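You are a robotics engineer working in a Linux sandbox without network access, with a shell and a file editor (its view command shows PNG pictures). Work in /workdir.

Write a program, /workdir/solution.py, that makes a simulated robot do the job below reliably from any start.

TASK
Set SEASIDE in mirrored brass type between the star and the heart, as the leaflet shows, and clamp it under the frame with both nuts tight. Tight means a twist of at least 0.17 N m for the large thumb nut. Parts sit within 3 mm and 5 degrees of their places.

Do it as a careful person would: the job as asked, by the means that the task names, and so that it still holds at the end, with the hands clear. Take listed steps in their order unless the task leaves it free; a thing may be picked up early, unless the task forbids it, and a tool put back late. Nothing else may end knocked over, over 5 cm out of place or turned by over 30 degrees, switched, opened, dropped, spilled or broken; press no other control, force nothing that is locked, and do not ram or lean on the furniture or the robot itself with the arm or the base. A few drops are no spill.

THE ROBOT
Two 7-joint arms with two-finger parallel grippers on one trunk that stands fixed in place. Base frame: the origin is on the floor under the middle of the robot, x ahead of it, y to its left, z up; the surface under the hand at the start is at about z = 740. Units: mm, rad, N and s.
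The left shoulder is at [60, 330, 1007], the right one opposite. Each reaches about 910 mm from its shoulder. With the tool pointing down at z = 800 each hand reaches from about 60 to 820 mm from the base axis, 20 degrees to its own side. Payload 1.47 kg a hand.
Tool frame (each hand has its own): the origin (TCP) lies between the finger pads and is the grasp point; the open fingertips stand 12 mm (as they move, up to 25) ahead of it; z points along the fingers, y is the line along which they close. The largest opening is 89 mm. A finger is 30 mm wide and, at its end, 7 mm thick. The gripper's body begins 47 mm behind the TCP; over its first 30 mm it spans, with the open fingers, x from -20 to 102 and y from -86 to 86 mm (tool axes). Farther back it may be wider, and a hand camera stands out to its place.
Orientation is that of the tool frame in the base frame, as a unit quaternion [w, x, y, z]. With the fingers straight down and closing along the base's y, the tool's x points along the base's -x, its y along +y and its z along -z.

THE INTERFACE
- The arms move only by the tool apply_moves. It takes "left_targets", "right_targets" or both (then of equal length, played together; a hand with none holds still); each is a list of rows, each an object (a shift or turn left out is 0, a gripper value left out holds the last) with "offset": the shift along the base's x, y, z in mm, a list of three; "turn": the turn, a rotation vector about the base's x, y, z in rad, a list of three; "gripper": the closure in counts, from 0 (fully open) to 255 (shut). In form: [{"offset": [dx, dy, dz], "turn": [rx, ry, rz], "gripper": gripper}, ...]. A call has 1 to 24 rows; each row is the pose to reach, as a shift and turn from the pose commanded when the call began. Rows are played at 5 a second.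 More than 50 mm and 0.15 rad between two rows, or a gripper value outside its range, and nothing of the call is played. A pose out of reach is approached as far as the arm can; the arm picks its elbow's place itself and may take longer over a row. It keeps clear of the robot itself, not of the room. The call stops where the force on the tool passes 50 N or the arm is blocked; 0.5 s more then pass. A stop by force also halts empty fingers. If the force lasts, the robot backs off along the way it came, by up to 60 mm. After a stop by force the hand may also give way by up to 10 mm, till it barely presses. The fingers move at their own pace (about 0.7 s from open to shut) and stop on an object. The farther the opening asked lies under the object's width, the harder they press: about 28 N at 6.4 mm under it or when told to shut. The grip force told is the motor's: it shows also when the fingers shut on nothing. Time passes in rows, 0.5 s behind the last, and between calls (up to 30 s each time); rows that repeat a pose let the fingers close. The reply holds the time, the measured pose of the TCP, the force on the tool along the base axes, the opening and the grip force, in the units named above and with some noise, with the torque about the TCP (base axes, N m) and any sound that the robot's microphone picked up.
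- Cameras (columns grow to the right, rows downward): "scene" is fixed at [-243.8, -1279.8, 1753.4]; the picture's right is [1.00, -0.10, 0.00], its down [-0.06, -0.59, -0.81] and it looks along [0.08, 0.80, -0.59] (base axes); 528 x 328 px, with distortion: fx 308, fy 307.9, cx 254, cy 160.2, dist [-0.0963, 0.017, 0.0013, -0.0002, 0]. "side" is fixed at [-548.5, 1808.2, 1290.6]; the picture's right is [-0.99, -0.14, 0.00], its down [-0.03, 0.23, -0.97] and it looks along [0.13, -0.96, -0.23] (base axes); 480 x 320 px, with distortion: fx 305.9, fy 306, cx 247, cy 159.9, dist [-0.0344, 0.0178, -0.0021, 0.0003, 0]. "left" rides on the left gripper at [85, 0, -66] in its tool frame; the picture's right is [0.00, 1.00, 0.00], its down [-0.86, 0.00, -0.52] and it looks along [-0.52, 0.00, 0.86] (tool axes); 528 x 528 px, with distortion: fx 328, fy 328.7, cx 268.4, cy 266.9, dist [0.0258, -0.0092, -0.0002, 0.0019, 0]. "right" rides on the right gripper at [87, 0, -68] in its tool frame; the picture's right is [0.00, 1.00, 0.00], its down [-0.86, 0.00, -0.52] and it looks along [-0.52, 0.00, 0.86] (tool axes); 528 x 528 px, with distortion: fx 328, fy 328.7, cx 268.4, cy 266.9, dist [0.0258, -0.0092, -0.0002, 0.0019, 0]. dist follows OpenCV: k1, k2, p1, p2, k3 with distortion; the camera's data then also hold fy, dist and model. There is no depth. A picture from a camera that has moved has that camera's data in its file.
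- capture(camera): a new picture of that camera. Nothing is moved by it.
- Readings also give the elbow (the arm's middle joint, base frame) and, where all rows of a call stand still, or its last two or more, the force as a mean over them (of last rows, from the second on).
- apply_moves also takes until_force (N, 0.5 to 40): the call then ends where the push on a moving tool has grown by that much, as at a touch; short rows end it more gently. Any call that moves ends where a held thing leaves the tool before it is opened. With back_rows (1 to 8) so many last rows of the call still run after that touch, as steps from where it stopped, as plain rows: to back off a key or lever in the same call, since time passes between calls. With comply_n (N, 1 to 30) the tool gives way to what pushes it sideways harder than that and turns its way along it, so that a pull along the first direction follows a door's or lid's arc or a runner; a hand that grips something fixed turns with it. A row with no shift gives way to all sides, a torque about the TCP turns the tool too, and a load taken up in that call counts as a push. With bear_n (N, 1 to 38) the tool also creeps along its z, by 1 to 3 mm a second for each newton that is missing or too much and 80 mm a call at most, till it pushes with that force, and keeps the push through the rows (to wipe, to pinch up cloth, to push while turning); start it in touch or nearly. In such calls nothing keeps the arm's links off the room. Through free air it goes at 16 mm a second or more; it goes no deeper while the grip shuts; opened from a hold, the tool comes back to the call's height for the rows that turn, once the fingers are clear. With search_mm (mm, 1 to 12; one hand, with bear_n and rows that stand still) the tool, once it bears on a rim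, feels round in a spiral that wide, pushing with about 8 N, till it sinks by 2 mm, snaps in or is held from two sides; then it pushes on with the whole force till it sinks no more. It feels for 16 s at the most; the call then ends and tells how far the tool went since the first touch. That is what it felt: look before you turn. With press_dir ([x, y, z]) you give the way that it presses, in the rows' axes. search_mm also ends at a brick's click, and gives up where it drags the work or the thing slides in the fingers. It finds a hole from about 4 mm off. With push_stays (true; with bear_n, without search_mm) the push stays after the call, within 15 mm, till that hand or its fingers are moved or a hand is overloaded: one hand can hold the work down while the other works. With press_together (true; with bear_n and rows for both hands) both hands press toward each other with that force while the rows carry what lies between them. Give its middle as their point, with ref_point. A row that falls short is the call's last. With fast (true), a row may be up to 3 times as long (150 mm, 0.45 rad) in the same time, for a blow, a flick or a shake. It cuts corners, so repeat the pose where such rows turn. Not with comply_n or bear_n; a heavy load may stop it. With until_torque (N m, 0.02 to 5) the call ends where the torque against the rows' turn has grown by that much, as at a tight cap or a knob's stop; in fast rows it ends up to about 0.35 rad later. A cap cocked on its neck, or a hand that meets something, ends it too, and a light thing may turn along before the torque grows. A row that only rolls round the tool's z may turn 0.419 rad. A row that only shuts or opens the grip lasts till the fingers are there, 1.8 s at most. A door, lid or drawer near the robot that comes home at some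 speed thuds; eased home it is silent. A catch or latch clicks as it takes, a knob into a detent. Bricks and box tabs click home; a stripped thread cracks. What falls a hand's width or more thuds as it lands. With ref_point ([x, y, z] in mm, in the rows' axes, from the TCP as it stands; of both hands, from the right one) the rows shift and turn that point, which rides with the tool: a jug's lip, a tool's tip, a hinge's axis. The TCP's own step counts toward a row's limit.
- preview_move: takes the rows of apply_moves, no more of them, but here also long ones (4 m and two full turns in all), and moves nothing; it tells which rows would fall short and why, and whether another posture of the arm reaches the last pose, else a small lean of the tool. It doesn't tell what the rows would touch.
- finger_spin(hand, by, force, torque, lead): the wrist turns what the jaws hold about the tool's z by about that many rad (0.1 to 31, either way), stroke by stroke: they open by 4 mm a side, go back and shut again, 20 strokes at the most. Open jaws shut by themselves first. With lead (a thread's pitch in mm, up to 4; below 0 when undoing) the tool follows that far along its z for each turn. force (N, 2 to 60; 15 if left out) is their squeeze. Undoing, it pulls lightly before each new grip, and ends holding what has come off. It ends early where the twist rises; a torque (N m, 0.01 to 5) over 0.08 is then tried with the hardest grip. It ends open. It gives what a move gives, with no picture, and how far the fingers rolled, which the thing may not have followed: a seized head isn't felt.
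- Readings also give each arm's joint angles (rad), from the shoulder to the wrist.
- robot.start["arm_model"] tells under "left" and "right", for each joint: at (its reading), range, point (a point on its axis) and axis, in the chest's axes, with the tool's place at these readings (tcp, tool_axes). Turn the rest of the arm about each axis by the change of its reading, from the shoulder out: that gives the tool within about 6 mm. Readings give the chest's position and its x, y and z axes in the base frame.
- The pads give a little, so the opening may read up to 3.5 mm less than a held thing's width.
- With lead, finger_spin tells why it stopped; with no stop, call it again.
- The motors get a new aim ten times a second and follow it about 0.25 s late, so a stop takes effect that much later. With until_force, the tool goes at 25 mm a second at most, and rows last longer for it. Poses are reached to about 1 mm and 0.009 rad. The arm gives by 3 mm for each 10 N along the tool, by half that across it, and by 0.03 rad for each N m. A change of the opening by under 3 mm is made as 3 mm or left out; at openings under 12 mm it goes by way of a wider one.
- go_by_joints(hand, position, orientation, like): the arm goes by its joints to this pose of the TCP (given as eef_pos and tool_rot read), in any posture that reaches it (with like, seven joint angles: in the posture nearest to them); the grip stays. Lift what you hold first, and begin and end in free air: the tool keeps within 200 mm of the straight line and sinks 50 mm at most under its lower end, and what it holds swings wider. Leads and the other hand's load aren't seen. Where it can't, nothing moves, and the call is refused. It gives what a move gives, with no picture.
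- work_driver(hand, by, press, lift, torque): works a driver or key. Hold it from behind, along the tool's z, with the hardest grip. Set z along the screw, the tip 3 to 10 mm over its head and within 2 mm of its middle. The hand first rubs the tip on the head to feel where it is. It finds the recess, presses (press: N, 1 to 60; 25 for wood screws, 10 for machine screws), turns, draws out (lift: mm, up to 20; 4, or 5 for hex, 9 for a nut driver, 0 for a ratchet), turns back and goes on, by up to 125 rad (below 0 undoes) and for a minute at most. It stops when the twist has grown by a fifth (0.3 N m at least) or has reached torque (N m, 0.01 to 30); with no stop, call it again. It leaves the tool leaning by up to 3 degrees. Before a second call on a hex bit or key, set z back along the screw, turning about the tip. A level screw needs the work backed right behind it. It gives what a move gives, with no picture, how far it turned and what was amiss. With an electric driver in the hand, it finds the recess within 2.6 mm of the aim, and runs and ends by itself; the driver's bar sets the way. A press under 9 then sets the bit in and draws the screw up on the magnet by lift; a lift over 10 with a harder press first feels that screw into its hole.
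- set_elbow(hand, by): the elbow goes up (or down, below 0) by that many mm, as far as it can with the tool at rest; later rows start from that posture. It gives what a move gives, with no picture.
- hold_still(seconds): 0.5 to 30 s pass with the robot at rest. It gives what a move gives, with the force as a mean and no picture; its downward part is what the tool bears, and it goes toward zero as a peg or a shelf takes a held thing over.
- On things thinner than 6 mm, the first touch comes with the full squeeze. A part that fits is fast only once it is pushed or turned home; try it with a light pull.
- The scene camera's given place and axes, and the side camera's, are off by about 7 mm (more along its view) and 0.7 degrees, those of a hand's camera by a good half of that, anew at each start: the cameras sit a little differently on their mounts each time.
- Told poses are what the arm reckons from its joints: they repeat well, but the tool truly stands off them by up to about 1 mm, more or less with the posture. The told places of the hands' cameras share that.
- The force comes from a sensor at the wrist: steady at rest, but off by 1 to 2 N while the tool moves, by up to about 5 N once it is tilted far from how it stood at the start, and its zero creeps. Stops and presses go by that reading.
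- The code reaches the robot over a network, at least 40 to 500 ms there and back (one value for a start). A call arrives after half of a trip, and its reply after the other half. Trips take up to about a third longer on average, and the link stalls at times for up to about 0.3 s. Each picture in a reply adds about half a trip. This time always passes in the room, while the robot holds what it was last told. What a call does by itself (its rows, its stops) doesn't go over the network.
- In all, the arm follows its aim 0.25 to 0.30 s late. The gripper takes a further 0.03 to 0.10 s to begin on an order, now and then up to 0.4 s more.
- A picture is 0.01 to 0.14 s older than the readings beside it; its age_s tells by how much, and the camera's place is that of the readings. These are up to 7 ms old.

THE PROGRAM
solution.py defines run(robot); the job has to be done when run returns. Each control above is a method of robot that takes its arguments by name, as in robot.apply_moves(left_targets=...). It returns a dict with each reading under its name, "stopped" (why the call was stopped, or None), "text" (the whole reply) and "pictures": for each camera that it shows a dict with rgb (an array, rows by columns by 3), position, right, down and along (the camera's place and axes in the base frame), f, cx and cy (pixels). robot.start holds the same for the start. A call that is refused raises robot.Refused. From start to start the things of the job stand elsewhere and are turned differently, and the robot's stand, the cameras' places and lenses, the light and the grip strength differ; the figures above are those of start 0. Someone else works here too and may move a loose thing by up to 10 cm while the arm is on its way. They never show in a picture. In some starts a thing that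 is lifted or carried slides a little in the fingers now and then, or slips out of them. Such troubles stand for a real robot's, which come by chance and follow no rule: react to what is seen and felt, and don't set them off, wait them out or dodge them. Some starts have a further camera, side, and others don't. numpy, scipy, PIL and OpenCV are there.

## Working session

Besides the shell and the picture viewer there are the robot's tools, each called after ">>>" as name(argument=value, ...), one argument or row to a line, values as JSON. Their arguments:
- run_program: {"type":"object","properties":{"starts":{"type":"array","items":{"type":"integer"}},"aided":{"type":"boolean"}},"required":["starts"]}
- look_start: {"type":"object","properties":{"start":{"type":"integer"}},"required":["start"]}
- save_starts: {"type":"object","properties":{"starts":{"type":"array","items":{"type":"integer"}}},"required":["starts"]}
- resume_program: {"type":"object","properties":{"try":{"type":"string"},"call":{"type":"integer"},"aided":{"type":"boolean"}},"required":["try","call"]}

Start 0 reads:
time: 0.0
left_eef_pos: [427.2, 320.8, 1065.2]
left_tool_rot: [0.001, 0.0, 1.0, 0.001]
left_force: [0.0, 0.0, 0.0]
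left_torque: [0.0, 0.0, 0.0]
left_gripper_width: 88.9
left_finger_force: 0.0
left_joint angles: [0.929, -0.531, -0.695, 2.121, -0.333, 1.45, -2.794]
left_elbow: [19.0, 441.1, 1280.2]
right_eef_pos: [389.2, -40.8, 1068.3]
right_tool_rot: [-0.002, 0.001, 1.0, 0.001]
right_force: [0.0, 0.0, 0.0]
right_torque: [0.0, 0.0, 0.0]
right_gripper_width: 88.9
right_finger_force: 0.1
right_joint angles: [0.639, -0.14, 0.073, 1.901, 0.012, 1.381, -2.431]
right_elbow: [66.9, -320.1, 1304.0]
chest position: [0.0, 0.1, 1007.1]
chest axes: [[1.0, 0.0, 0.0], [0.0, 1.0, 0.0], [0.0, 0.0, 1.0]]
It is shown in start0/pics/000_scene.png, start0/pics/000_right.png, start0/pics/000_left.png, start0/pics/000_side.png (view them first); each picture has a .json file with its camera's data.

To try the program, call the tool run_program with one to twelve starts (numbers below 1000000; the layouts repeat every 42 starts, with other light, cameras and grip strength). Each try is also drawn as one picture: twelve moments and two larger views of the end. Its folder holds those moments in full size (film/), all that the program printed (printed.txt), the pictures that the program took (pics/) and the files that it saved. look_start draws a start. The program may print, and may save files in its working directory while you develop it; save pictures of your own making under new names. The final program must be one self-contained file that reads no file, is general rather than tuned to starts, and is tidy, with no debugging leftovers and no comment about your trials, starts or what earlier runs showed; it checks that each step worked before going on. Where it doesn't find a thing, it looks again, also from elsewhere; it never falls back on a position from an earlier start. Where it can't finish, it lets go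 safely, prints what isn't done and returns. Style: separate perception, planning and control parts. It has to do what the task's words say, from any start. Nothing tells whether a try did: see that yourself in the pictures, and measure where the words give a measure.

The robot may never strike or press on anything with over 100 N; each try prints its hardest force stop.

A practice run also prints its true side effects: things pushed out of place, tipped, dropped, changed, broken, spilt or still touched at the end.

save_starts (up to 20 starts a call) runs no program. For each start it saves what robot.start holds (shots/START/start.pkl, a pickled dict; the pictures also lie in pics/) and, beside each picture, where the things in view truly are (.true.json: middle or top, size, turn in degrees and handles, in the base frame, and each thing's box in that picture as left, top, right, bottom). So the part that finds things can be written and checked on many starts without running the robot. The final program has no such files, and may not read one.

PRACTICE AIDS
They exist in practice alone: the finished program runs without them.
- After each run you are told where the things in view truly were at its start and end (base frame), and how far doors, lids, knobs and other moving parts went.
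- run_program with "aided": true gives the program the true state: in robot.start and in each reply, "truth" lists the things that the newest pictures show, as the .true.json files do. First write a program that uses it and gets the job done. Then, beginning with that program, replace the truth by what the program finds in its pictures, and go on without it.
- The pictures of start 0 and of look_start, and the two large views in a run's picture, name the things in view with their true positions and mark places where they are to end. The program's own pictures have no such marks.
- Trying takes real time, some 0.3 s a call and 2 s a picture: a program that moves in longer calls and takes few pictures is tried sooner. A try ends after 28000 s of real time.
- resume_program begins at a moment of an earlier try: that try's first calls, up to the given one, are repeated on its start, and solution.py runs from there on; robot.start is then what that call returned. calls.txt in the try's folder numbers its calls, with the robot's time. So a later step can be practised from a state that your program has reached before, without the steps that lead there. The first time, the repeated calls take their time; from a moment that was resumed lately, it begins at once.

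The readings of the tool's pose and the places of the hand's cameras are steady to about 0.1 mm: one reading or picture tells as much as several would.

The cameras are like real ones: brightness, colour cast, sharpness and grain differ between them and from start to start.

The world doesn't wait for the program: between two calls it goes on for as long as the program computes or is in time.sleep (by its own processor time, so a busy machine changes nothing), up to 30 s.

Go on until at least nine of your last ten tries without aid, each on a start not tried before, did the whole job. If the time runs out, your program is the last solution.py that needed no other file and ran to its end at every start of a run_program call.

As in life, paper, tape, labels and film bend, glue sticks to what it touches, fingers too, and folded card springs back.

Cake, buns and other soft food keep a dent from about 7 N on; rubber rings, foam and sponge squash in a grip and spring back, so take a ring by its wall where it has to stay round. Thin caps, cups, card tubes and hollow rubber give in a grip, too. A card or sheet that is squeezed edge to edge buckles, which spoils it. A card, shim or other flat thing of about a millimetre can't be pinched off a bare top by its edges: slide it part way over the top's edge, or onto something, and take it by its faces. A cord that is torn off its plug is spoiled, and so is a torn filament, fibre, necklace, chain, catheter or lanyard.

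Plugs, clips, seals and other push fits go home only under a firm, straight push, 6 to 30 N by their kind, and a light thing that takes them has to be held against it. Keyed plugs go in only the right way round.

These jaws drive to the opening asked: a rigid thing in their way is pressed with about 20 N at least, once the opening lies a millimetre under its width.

```bash
cd /workdir; ls -laR . | head -50; cat start0/pics/*.json; python3 -c "import numpy, scipy, cv2, PIL, sys; print(sys.version, numpy.__version__, scipy.__version__, cv2.__version__, PIL.__version__)"; nproc; free -g
```

```text
.:
total 16
drwxr-xr-x  4 agent agent 4096 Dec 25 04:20 .
drwxr-xr-x 22 root  root  4096 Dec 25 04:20 ..
drwxr-xr-x  2 agent agent 4096 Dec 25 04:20 pics
drwxr-xr-x  3 agent agent 4096 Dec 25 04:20 start0

./pics:
total 8
drwxr-xr-x 2 agent agent 4096 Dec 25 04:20 .
drwxr-xr-x 4 agent agent 4096 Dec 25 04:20 ..

./start0:
total 12
drwxr-xr-x 3 agent agent 4096 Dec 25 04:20 .
drwxr-xr-x 4 agent agent 4096 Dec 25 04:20 ..
drwxr-xr-x 2 agent agent 4096 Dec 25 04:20 pics

./start0/pics:
total 1284
drwxr-xr-x 2 agent agent   4096 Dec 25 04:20 .
drwxr-xr-x 3 agent agent   4096 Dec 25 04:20 ..
-rw-r--r-- 1 agent agent    272 Jan  1  1970 000_left.json
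-rw-r--r-- 1 agent agent 392748 Jan  1  1970 000_left.png
-rw-r--r-- 1 agent agent    272 Jan  1  1970 000_right.json
-rw-r--r-- 1 agent agent 424159 Jan  1  1970 000_right.png
-rw-r--r-- 1 agent agent    276 Jan  1  1970 000_scene.json
-rw-r--r-- 1 agent agent 258324 Jan  1  1970 000_scene.png
-rw-r--r-- 1 agent agent    276 Jan  1  1970 000_side.json
-rw-r--r-- 1 agent agent 205086 Jan  1  1970 000_side.png
{"position": [342.3, 320.7, 1131.1], "right": [-0.0006, 1.0, 0.0023], "down": [0.8554, -0.0006, 0.5178], "along": [0.5178, 0.0023, -0.8554], "f": 328.0, "cx": 268.4, "cy": 266.9, "fy": 328.7, "dist": [0.0258, -0.0092, -0.0002, 0.0019, 0], "model": "radial", "age_s": 0.03}{"position": [303.0, -41.2, 1135.7], "right": [0.0014, 1.0, 0.0024], "down": [0.8575, -0.0024, 0.5144], "along": [0.5144, 0.0013, -0.8575], "f": 328.0, "cx": 268.4, "cy": 266.9, "fy": 328.7, "dist": [0.0258, -0.0092, -0.0002, 0.0019, 0], "model": "radial", "age_s": 0.043}{"position": [-243.8, -1279.8, 1753.4], "right": [0.9952, -0.0977, 0.0], "down": [-0.0576, -0.587, -0.8076], "along": [0.0789, 0.8037, -0.5898], "f": 308.0, "cx": 254.0, "cy": 160.2, "fy": 307.9, "dist": [-0.0963, 0.017, 0.0013, -0.0002, 0], "model": "radial", "age_s": 0.045}{"position": [-548.5, 1808.2, 1290.6], "right": [-0.9906, -0.1367, 0.0], "down": [-0.032, 0.2322, -0.9721], "along": [0.1329, -0.963, -0.2344], "f": 305.9, "cx": 247.0, "cy": 159.9, "fy": 306.0, "dist": [-0.0344, 0.0178, -0.0021, 0.0003, 0], "model": "radial", "age_s": 0.088}3.13.15 (main, Aug  5 2026, 12:25:43) [GCC 15.3.0] 2.3.5 1.16.1 4.12.0 12.3.0
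2
               total        used        free      shared  buff/cache   available
Mem:               3           0           3           0           0           3
Swap:              0           0           0
```

View /workdir/start0/pics/000_scene.png

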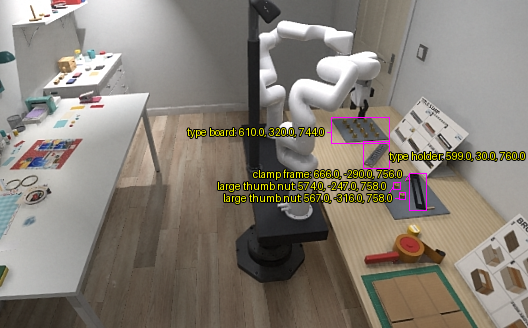

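View /workdir/start0/pics/000_right.png

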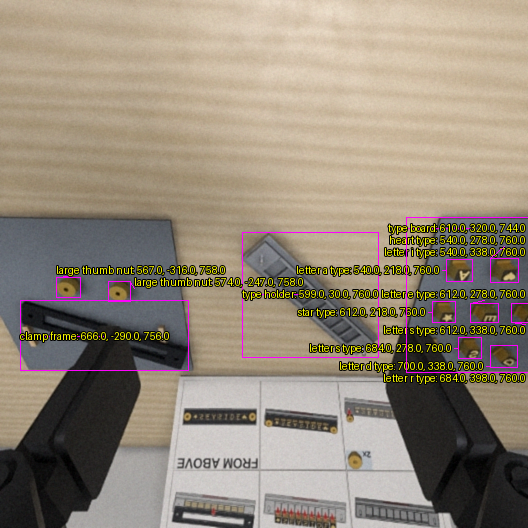

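View /workdir/start0/pics/000_left.png

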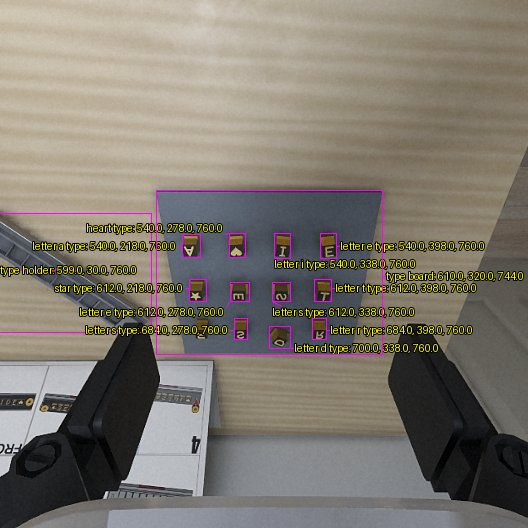

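View /workdir/start0/pics/000_side.png

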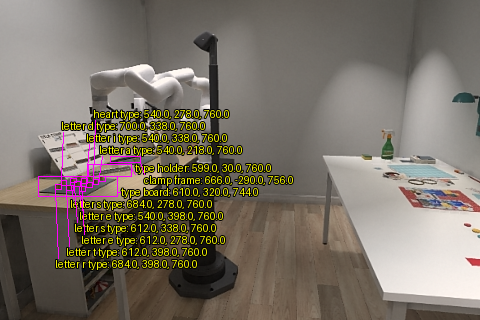

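>>> save_starts(
  starts=[0,1,2,3,4,5,6,7,8,9,10,11,12,13,14,15,16,17,18,19],
)

```text
shots/0: start.pkl, pics/000_scene.true.json, pics/000_right.true.json, pics/000_left.true.json, pics/000_side.true.json
shots/1: start.pkl, pics/000_scene.true.json, pics/000_right.true.json, pics/000_left.true.json, pics/000_side.true.json
shots/2: start.pkl, pics/000_scene.true.json, pics/000_right.true.json, pics/000_left.true.json, pics/000_side.true.json
shots/3: start.pkl, pics/000_scene.true.json, pics/000_right.true.json, pics/000_left.true.json, pics/000_side.true.json
shots/4: start.pkl, pics/000_scene.true.json, pics/000_right.true.json, pics/000_left.true.json, pics/000_side.true.json
shots/5: start.pkl, pics/000_scene.true.json, pics/000_right.true.json, pics/000_left.true.json, pics/000_side.true.json
shots/6: start.pkl, pics/000_scene.true.json, pics/000_right.true.json, pics/000_left.true.json, pics/000_side.true.json
shots/7: start.pkl, pics/000_scene.true.json, pics/000_right.true.json, pics/000_left.true.json, pics/000_side.true.json
shots/8: start.pkl, pics/000_scene.true.json, pics/000_right.true.json, pics/000_left.true.json, pics/000_side.true.json
shots/9: start.pkl, pics/000_scene.true.json, pics/000_right.true.json, pics/000_left.true.json, pics/000_side.true.json
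shots/10: start.pkl, pics/000_scene.true.json, pics/000_right.true.json, pics/000_left.true.json, pics/000_side.true.json
shots/11: start.pkl, pics/000_scene.true.json, pics/000_right.true.json, pics/000_left.true.json, pics/000_side.true.json
shots/12: start.pkl, pics/000_scene.true.json, pics/000_right.true.json, pics/000_left.true.json, pics/000_side.true.json
shots/13: start.pkl, pics/000_scene.true.json, pics/000_right.true.json, pics/000_left.true.json, pics/000_side.true.json
shots/14: start.pkl, pics/000_scene.true.json, pics/000_right.true.json, pics/000_left.true.json, pics/000_side.true.json
shots/15: start.pkl, pics/000_scene.true.json, pics/000_right.true.json, pics/000_left.true.json, pics/000_side.true.json
shots/16: start.pkl, pics/000_scene.true.json, pics/000_right.true.json, pics/000_left.true.json, pics/000_side.true.json
shots/17: start.pkl, pics/000_scene.true.json, pics/000_right.true.json, pics/000_left.true.json, pics/000_side.true.json
shots/18: start.pkl, pics/000_scene.true.json, pics/000_right.true.json, pics/000_left.true.json, pics/000_side.true.json
shots/19: start.pkl, pics/000_scene.true.json, pics/000_right.true.json, pics/000_left.true.json, pics/000_side.true.json
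```

>>> save_starts(
  starts=[20,21,22,23,24,25,26,27,28,29,30,31],
)

```text
shots/20: start.pkl, pics/000_scene.true.json, pics/000_right.true.json, pics/000_left.true.json, pics/000_side.true.json
shots/21: start.pkl, pics/000_scene.true.json, pics/000_right.true.json, pics/000_left.true.json, pics/000_side.true.json
shots/22: start.pkl, pics/000_scene.true.json, pics/000_right.true.json, pics/000_left.true.json, pics/000_side.true.json
shots/23: start.pkl, pics/000_scene.true.json, pics/000_right.true.json, pics/000_left.true.json, pics/000_side.true.json
shots/24: start.pkl, pics/000_scene.true.json, pics/000_right.true.json, pics/000_left.true.json, pics/000_side.true.json
shots/25: start.pkl, pics/000_scene.true.json, pics/000_right.true.json, pics/000_left.true.json, pics/000_side.true.json
shots/26: start.pkl, pics/000_scene.true.json, pics/000_right.true.json, pics/000_left.true.json, pics/000_side.true.json
shots/27: start.pkl, pics/000_scene.true.json, pics/000_right.true.json, pics/000_left.true.json, pics/000_side.true.json
shots/28: start.pkl, pics/000_scene.true.json, pics/000_right.true.json, pics/000_left.true.json, pics/000_side.true.json
shots/29: start.pkl, pics/000_scene.true.json, pics/000_right.true.json, pics/000_left.true.json, pics/000_side.true.json
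shots/30: start.pkl, pics/000_scene.true.json, pics/000_right.true.json, pics/000_left.true.json, pics/000_side.true.json
shots/31: start.pkl, pics/000_scene.true.json, pics/000_right.true.json, pics/000_left.true.json, pics/000_side.true.json
```

```bash
cd /workdir; ls -R shots/0; for c in scene right left; do echo $c; cat shots/0/pics/000_$c.true.json; echo; done; python3 -c "
import pickle
s=pickle.load(open('shots/0/start.pkl','rb'))
for k,v in s.items():
    if k!='pictures': print(k,':',v)
for k,v in s['pictures'].items():
    print(k,{a:(b if a!='rgb' else b.shape) for a,b in v.items()})
"
```

```text
shots/0:
pics
start.pkl

shots/0/pics:
000_left.json
000_left.png
000_left.true.json
000_right.json
000_right.png
000_right.true.json
000_scene.json
000_scene.png
000_scene.true.json
000_side.json
000_side.png
000_side.true.json
scene
{"time_s": 0.0, "things": [{"name": "type holder", "centre": [599.0, 30.0, 760.0], "size": [252.0, 52.0, 40.0], "yaw": 44.0, "tilt": 0, "foot_top_z": [740.0, 780.0], "box": [363, 141, 389, 168]}, {"name": "star type", "centre": [612.0, 218.0, 760.0], "size": [18.0, 26.0, 25.0], "yaw": -90.0, "tilt": 0, "foot_top_z": [747.0, 772.0]}, {"name": "letter s type", "centre": [684.0, 278.0, 760.0], "size": [18.0, 26.0, 25.0], "yaw": 90.0, "tilt": 0, "foot_top_z": [747.0, 772.0]}, {"name": "letter e type", "centre": [540.0, 398.0, 760.0], "size": [18.0, 26.0, 25.0], "yaw": -82.0, "tilt": 0, "foot_top_z": [747.0, 772.0]}, {"name": "letter a type", "centre": [540.0, 218.0, 760.0], "size": [18.0, 26.0, 25.0], "yaw": -90.0, "tilt": 0, "foot_top_z": [747.0, 772.0]}, {"name": "letter s type", "centre": [612.0, 338.0, 760.0], "size": [18.0, 26.0, 25.0], "yaw": 0.0, "tilt": 0, "foot_top_z": [747.0, 772.0]}, {"name": "letter i type", "centre": [540.0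, 338.0, 760.0], "size": [18.0, 26.0, 25.0], "yaw": -96.0, "tilt": 0, "foot_top_z": [747.0, 772.0]}, {"name": "letter d type", "centre": [700.0, 338.0, 760.0], "size": [18.0, 26.0, 25.0], "yaw": -30.0, "tilt": 0, "foot_top_z": [747.0, 772.0]}, {"name": "letter e type", "centre": [612.0, 278.0, 760.0], "size": [18.0, 26.0, 25.0], "yaw": 180.0, "tilt": 0, "foot_top_z": [747.0, 772.0]}, {"name": "heart type", "centre": [540.0, 278.0, 760.0], "size": [18.0, 26.0, 25.0], "yaw": -85.0, "tilt": 0, "foot_top_z": [747.0, 772.0]}, {"name": "clamp frame", "centre": [666.0, -290.0, 756.0], "size": [250.0, 44.0, 6.0], "yaw": -111.0, "tilt": 2, "foot_top_z": [747.0, 764.0], "box": [409, 173, 426, 210]}, {"name": "large thumb nut", "centre": [574.0, -247.0, 758.0], "size": [25.0, 25.0, 21.0], "yaw": -77.0, "tilt": 0, "foot_top_z": [747.0, 768.0], "box": [393, 182, 400, 189]}, {"name": "large thumb nut", "centre": [567.0, -316.0, 758.0], "size": [25.0, 25.0, 21.0], "yaw": -91.0, "tilt": 0, "foot_top_z": [747.0, 768.0], "box": [399, 192, 405, 199]}, {"name": "letter t type", "centre": [612.0, 398.0, 760.0], "size": [18.0, 26.0, 25.0], "yaw": 85.0, "tilt": 0, "foot_top_z": [747.0, 772.0]}, {"name": "type board", "centre": [610.0, 320.0, 744.0], "size": [280.0, 280.0, 8.0], "yaw": -90.0, "tilt": 0, "foot_top_z": [740.0, 747.0], "box": [331, 117, 389, 143]}, {"name": "letter r type", "centre": [684.0, 398.0, 760.0], "size": [18.0, 26.0, 25.0], "yaw": -90.0, "tilt": 0, "foot_top_z": [747.0, 772.0]}]}
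right
{"time_s": 0.0, "things": [{"name": "type holder", "centre": [599.0, 30.0, 760.0], "size": [252.0, 52.0, 40.0], "yaw": 44.0, "tilt": 0, "foot_top_z": [740.0, 780.0], "box": [242, 232, 378, 357]}, {"name": "star type", "centre": [612.0, 218.0, 760.0], "size": [18.0, 26.0, 25.0], "yaw": -90.0, "tilt": 0, "foot_top_z": [747.0, 772.0], "box": [432, 301, 455, 322]}, {"name": "letter s type", "centre": [684.0, 278.0, 760.0], "size": [18.0, 26.0, 25.0], "yaw": 90.0, "tilt": 0, "foot_top_z": [747.0, 772.0], "box": [458, 337, 481, 358]}, {"name": "letter e type", "centre": [540.0, 398.0, 760.0], "size": [18.0, 26.0, 25.0], "yaw": -82.0, "tilt": 0, "foot_top_z": [747.0, 772.0]}, {"name": "letter a type", "centre": [540.0, 218.0, 760.0], "size": [18.0, 26.0, 25.0], "yaw": -90.0, "tilt": 0, "foot_top_z": [747.0, 772.0], "box": [446, 259, 472, 281]}, {"name": "letter s type", "centre": [612.0, 338.0, 760.0], "size": [18.0, 26.0, 25.0], "yaw": 0.0, "tilt": 0, "foot_top_z": [747.0, 772.0], "box": [511, 303, 540, 322]}, {"name": "letter i type", "centre": [540.0, 338.0, 760.0], "size": [18.0, 26.0, 25.0], "yaw": -96.0, "tilt": 0, "foot_top_z": [747.0, 772.0], "box": [533, 263, 540, 277]}, {"name": "letter d type", "centre": [700.0, 338.0, 760.0], "size": [18.0, 26.0, 25.0], "yaw": -30.0, "tilt": 0, "foot_top_z": [747.0, 772.0], "box": [490, 345, 517, 367]}, {"name": "letter e type", "centre": [612.0, 278.0, 760.0], "size": [18.0, 26.0, 25.0], "yaw": 180.0, "tilt": 0, "foot_top_z": [747.0, 772.0], "box": [470, 303, 498, 322]}, {"name": "heart type", "centre": [540.0, 278.0, 760.0], "size": [18.0, 26.0, 25.0], "yaw": -85.0, "tilt": 0, "foot_top_z": [747.0, 772.0], "box": [490, 258, 518, 282]}, {"name": "clamp frame", "centre": [666.0, -290.0, 756.0], "size": [250.0, 44.0, 6.0], "yaw":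 -111.0, "tilt": 2, "foot_top_z": [747.0, 764.0], "box": [20, 300, 188, 370]}, {"name": "large thumb nut", "centre": [574.0, -247.0, 758.0], "size": [25.0, 25.0, 21.0], "yaw": -77.0, "tilt": 0, "foot_top_z": [747.0, 768.0], "box": [108, 281, 130, 301]}, {"name": "large thumb nut", "centre": [567.0, -316.0, 758.0], "size": [25.0, 25.0, 21.0], "yaw": -91.0, "tilt": 0, "foot_top_z": [747.0, 768.0], "box": [56, 277, 80, 297]}, {"name": "letter t type", "centre": [612.0, 398.0, 760.0], "size": [18.0, 26.0, 25.0], "yaw": 85.0, "tilt": 0, "foot_top_z": [747.0, 772.0]}, {"name": "type board", "centre": [610.0, 320.0, 744.0], "size": [280.0, 280.0, 8.0], "yaw": -90.0, "tilt": 0, "foot_top_z": [740.0, 747.0], "box": [406, 217, 541, 372]}, {"name": "letter r type", "centre": [684.0, 398.0, 760.0], "size": [18.0, 26.0, 25.0], "yaw": -90.0, "tilt": 0, "foot_top_z": [747.0, 772.0], "box": [534, 338, 540, 354]}]}
left
{"time_s": 0.0, "things": [{"name": "type holder", "centre": [599.0, 30.0, 760.0], "size": [252.0, 52.0, 40.0], "yaw": 44.0, "tilt": 0, "foot_top_z": [740.0, 780.0], "box": [-1, 213, 151, 332]}, {"name": "star type", "centre": [612.0, 218.0, 760.0], "size": [18.0, 26.0, 25.0], "yaw": -90.0, "tilt": 0, "foot_top_z": [747.0, 772.0], "box": [189, 279, 206, 301]}, {"name": "letter s type", "centre": [684.0, 278.0, 760.0], "size": [18.0, 26.0, 25.0], "yaw": 90.0, "tilt": 0, "foot_top_z": [747.0, 772.0], "box": [234, 318, 247, 339]}, {"name": "letter e type", "centre": [540.0, 398.0, 760.0], "size": [18.0, 26.0, 25.0], "yaw": -82.0, "tilt": 0, "foot_top_z": [747.0, 772.0], "box": [320, 233, 336, 258]}, {"name": "letter a type", "centre": [540.0, 218.0, 760.0], "size": [18.0, 26.0, 25.0], "yaw": -90.0, "tilt": 0, "foot_top_z": [747.0, 772.0], "box": [182, 234, 200, 257]}, {"name":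 "letter s type", "centre": [612.0, 338.0, 760.0], "size": [18.0, 26.0, 25.0], "yaw": 0.0, "tilt": 0, "foot_top_z": [747.0, 772.0], "box": [272, 282, 290, 301]}, {"name": "letter i type", "centre": [540.0, 338.0, 760.0], "size": [18.0, 26.0, 25.0], "yaw": -96.0, "tilt": 0, "foot_top_z": [747.0, 772.0], "box": [274, 233, 290, 258]}, {"name": "letter d type", "centre": [700.0, 338.0, 760.0], "size": [18.0, 26.0, 25.0], "yaw": -30.0, "tilt": 0, "foot_top_z": [747.0, 772.0], "box": [269, 326, 290, 348]}, {"name": "letter e type", "centre": [612.0, 278.0, 760.0], "size": [18.0, 26.0, 25.0], "yaw": 180.0, "tilt": 0, "foot_top_z": [747.0, 772.0], "box": [230, 282, 249, 301]}, {"name": "heart type", "centre": [540.0, 278.0, 760.0], "size": [18.0, 26.0, 25.0], "yaw": -85.0, "tilt": 0, "foot_top_z": [747.0, 772.0], "box": [229, 233, 245, 257]}, {"name": "clamp frame", "centre": [666.0, -290.0, 756.0], "size": [250.0, 44.0, 6.0], "yaw": -111.0, "tilt": 2, "foot_top_z": [747.0, 764.0]}, {"name": "large thumb nut", "centre": [574.0, -247.0, 758.0], "size": [25.0, 25.0, 21.0], "yaw": -77.0, "tilt": 0, "foot_top_z": [747.0, 768.0]}, {"name": "large thumb nut", "centre": [567.0, -316.0, 758.0], "size": [25.0, 25.0, 21.0], "yaw": -91.0, "tilt": 0, "foot_top_z": [747.0, 768.0]}, {"name": "letter t type", "centre": [612.0, 398.0, 760.0], "size": [18.0, 26.0, 25.0], "yaw": 85.0, "tilt": 0, "foot_top_z": [747.0, 772.0], "box": [314, 279, 331, 301]}, {"name": "type board", "centre": [610.0, 320.0, 744.0], "size": [280.0, 280.0, 8.0], "yaw": -90.0, "tilt": 0, "foot_top_z": [740.0, 747.0], "box": [156, 190, 382, 354]}, {"name": "letter r type", "centre": [684.0, 398.0, 760.0], "size": [18.0, 26.0, 25.0], "yaw": -90.0, "tilt": 0, "foot_top_z": [747.0, 772.0], "box": [312, 318, 326, 339]}]}
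stopped : None
text : time: 0.0
left_eef_pos: [427.2, 320.8, 1065.2]
left_tool_rot: [0.001, 0.0, 1.0, 0.001]
left_force: [0.0, 0.0, 0.0]
left_torque: [0.0, 0.0, 0.0]
left_gripper_width: 88.9
left_finger_force: 0.0
left_joint angles: [0.929, -0.531, -0.695, 2.121, -0.333, 1.45, -2.794]
left_elbow: [19.0, 441.1, 1280.2]
right_eef_pos: [389.2, -40.8, 1068.3]
right_tool_rot: [-0.002, 0.001, 1.0, 0.001]
right_force: [0.0, 0.0, 0.0]
right_torque: [0.0, 0.0, 0.0]
right_gripper_width: 88.9
right_finger_force: 0.1
right_joint angles: [0.639, -0.14, 0.073, 1.901, 0.012, 1.381, -2.431]
right_elbow: [66.9, -320.1, 1304.0]
chest position: [0.0, 0.1, 1007.1]
chest axes: [[1.0, 0.0, 0.0], [0.0, 1.0, 0.0], [0.0, 0.0, 1.0]]
time : 0.0
left_eef_pos : [427.2, 320.8, 1065.2]
left_tool_rot : [0.001, 0.0, 1.0, 0.001]
left_force : [0.0, 0.0, 0.0]
left_torque : [0.0, 0.0, 0.0]
left_gripper_width : 88.9
left_finger_force : 0.0
left_joint angles : [0.929, -0.531, -0.695, 2.121, -0.333, 1.45, -2.794]
left_elbow : [19.0, 441.1, 1280.2]
right_eef_pos : [389.2, -40.8, 1068.3]
right_tool_rot : [-0.002, 0.001, 1.0, 0.001]
right_force : [0.0, 0.0, 0.0]
right_torque : [0.0, 0.0, 0.0]
right_gripper_width : 88.9
right_finger_force : 0.1
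right_joint angles : [0.639, -0.14, 0.073, 1.901, 0.012, 1.381, -2.431]
right_elbow : [66.9, -320.1, 1304.0]
chest position : [0.0, 0.1, 1007.1]
chest axes : [[1.0, 0.0, 0.0], [0.0, 1.0, 0.0], [0.0, 0.0, 1.0]]
arm_model : {'left': {'at': [0.92939, -0.53075, -0.69534, 2.12005, -0.33406, 1.45089, -2.7941], 'range': [[-3.05433, 3.05433], [-2.02458, 2.05949], [-3.05433, 3.05433], [-0.05236, 3.15905], [-3.05433, 3.05433], [-1.65806, 3.10669], [-3.05433, 3.05433]], 'point': [[60.0, 330.0, 0.0], [60.0, 330.0, 0.0], [-28.7, 448.8, 252.7], [19.0, 441.1, 273.1], [355.6, 346.4, 305.2], [355.6, 346.4, 305.2], [427.2, 320.7, 208.2]], 'axis': [[0.0, 0.0, -1.0], [0.8012, 0.5984, 0.0], [0.3029, -0.4056, -0.8624], [0.2846, 0.9021, -0.3243], [-0.9339, 0.3373, 0.1188], [0.3398, 0.9405, 0.0014], [-0.0013, -0.001, 1.0]], 'slides': [False, False, False, False, False, False, False], 'tcp': [427.4, 320.8, 58.4], 'tool_axes': [[-1.0, -0.0007, -0.0013], [-0.0007, 1.0, 0.001], [0.0013, 0.001, -1.0]]}, 'right': {'at': [0.63931, -0.13875, 0.07348, 1.90119, 0.01292, 1.38021, -2.43055], 'range': [[-3.05433, 3.05433], [-2.02458, 2.05949], [-3.05433, 3.05433], [-0.05236, 3.15905], [-3.05433, 3.05433], [-1.65806, 3.10669], [-3.05433, 3.05433]], 'point': [[60.0, -330.0, 0.0], [60.0, -330.0, 0.0], [27.5, -354.2, 290.2], [66.8, -320.2, 297.4], [332.4, -90.7, 308.1], [332.4, -90.7, 308.1], [389.8, -41.1, 211.0]], 'axis': [[0.0, 0.0, 1.0], [-0.5966, 0.8025, 0.0], [-0.1111, -0.0826, 0.9904], [-0.6534, 0.7569, -0.0102], [0.7443, 0.64, -0.1908], [-0.6516, 0.7586, 0.0025], [-0.0027, 0.001, -1.0]], 'slides': [False, False, False, False, False, False, False], 'tcp': [389.4, -40.9, 61.2], 'tool_axes': [[-1.0, 0.0014, 0.0027], [0.0014, 1.0, 0.001], [-0.0027, 0.001, -1.0]]}}
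scene {'position': array([ -243.8, -1279.8,  1753.4]), 'right': array([ 0.9952, -0.0977,  0.    ]), 'down': array([-0.0576, -0.587 , -0.8076]), 'along': array([ 0.0789,  0.8037, -0.5898]), 'f': 308.0, 'cx': 254.0, 'cy': 160.2, 'fy': 307.9, 'dist': array([-0.0963,  0.017 ,  0.0013, -0.0002,  0.    ]), 'model': 'radial', 'age_s': 0.045, 'rgb': (328, 528, 3)}
right {'position': array([ 303. ,  -41.2, 1135.7]), 'right': array([0.0014, 1.    , 0.0024]), 'down': array([ 0.8575, -0.0024,  0.5144]), 'along': array([ 0.5144,  0.0013, -0.8575]), 'f': 328.0, 'cx': 268.4, 'cy': 266.9, 'fy': 328.7, 'dist': array([ 0.0258, -0.0092, -0.0002,  0.0019,  0.    ]), 'model': 'radial', 'age_s': 0.043, 'rgb': (528, 528, 3)}
left {'position': array([ 342.3,  320.7, 1131.1]), 'right': array([-6.0e-04,  1.0e+00,  2.3e-03]), 'down': array([ 8.554e-01, -6.000e-04,  5.178e-01]), 'along': array([ 0.5178,  0.0023, -0.8554]), 'f': 328.0, 'cx': 268.4, 'cy': 266.9, 'fy': 328.7, 'dist': array([ 0.0258, -0.0092, -0.0002,  0.0019,  0.    ]), 'model': 'radial', 'age_s': 0.03, 'rgb': (528, 528, 3)}
side {'position': array([-548.5, 1808.2, 1290.6]), 'right': array([-0.9906, -0.1367,  0.    ]), 'down': array([-0.032 ,  0.2322, -0.9721]), 'along': array([ 0.1329, -0.963 , -0.2344]), 'f': 305.9, 'cx': 247.0, 'cy': 159.9, 'fy': 306.0, 'dist': array([-0.0344,  0.0178, -0.0021,  0.0003,  0.    ]), 'model': 'radial', 'age_s': 0.088, 'rgb': (320, 480, 3)}
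```

>>> save_starts(
  starts=[32,33,34,35,36,37,38,39,40,41,42,43],
)

```text
shots/32: start.pkl, pics/000_scene.true.json, pics/000_right.true.json, pics/000_left.true.json, pics/000_side.true.json
shots/33: start.pkl, pics/000_scene.true.json, pics/000_right.true.json, pics/000_left.true.json, pics/000_side.true.json
shots/34: start.pkl, pics/000_scene.true.json, pics/000_right.true.json, pics/000_left.true.json, pics/000_side.true.json
shots/35: start.pkl, pics/000_scene.true.json, pics/000_right.true.json, pics/000_left.true.json, pics/000_side.true.json
shots/36: start.pkl, pics/000_scene.true.json, pics/000_right.true.json, pics/000_left.true.json, pics/000_side.true.json
shots/37: start.pkl, pics/000_scene.true.json, pics/000_right.true.json, pics/000_left.true.json, pics/000_side.true.json
shots/38: start.pkl, pics/000_scene.true.json, pics/000_right.true.json, pics/000_left.true.json, pics/000_side.true.json
shots/39: start.pkl, pics/000_scene.true.json, pics/000_right.true.json, pics/000_left.true.json, pics/000_side.true.json
shots/40: start.pkl, pics/000_scene.true.json, pics/000_right.true.json, pics/000_left.true.json, pics/000_side.true.json
shots/41: start.pkl, pics/000_scene.true.json, pics/000_right.true.json, pics/000_left.true.json, pics/000_side.true.json
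shots/42: start.pkl, pics/000_scene.true.json, pics/000_right.true.json, pics/000_left.true.json, pics/000_side.true.json
shots/43: start.pkl, pics/000_scene.true.json, pics/000_right.true.json, pics/000_left.true.json, pics/000_side.true.json
```

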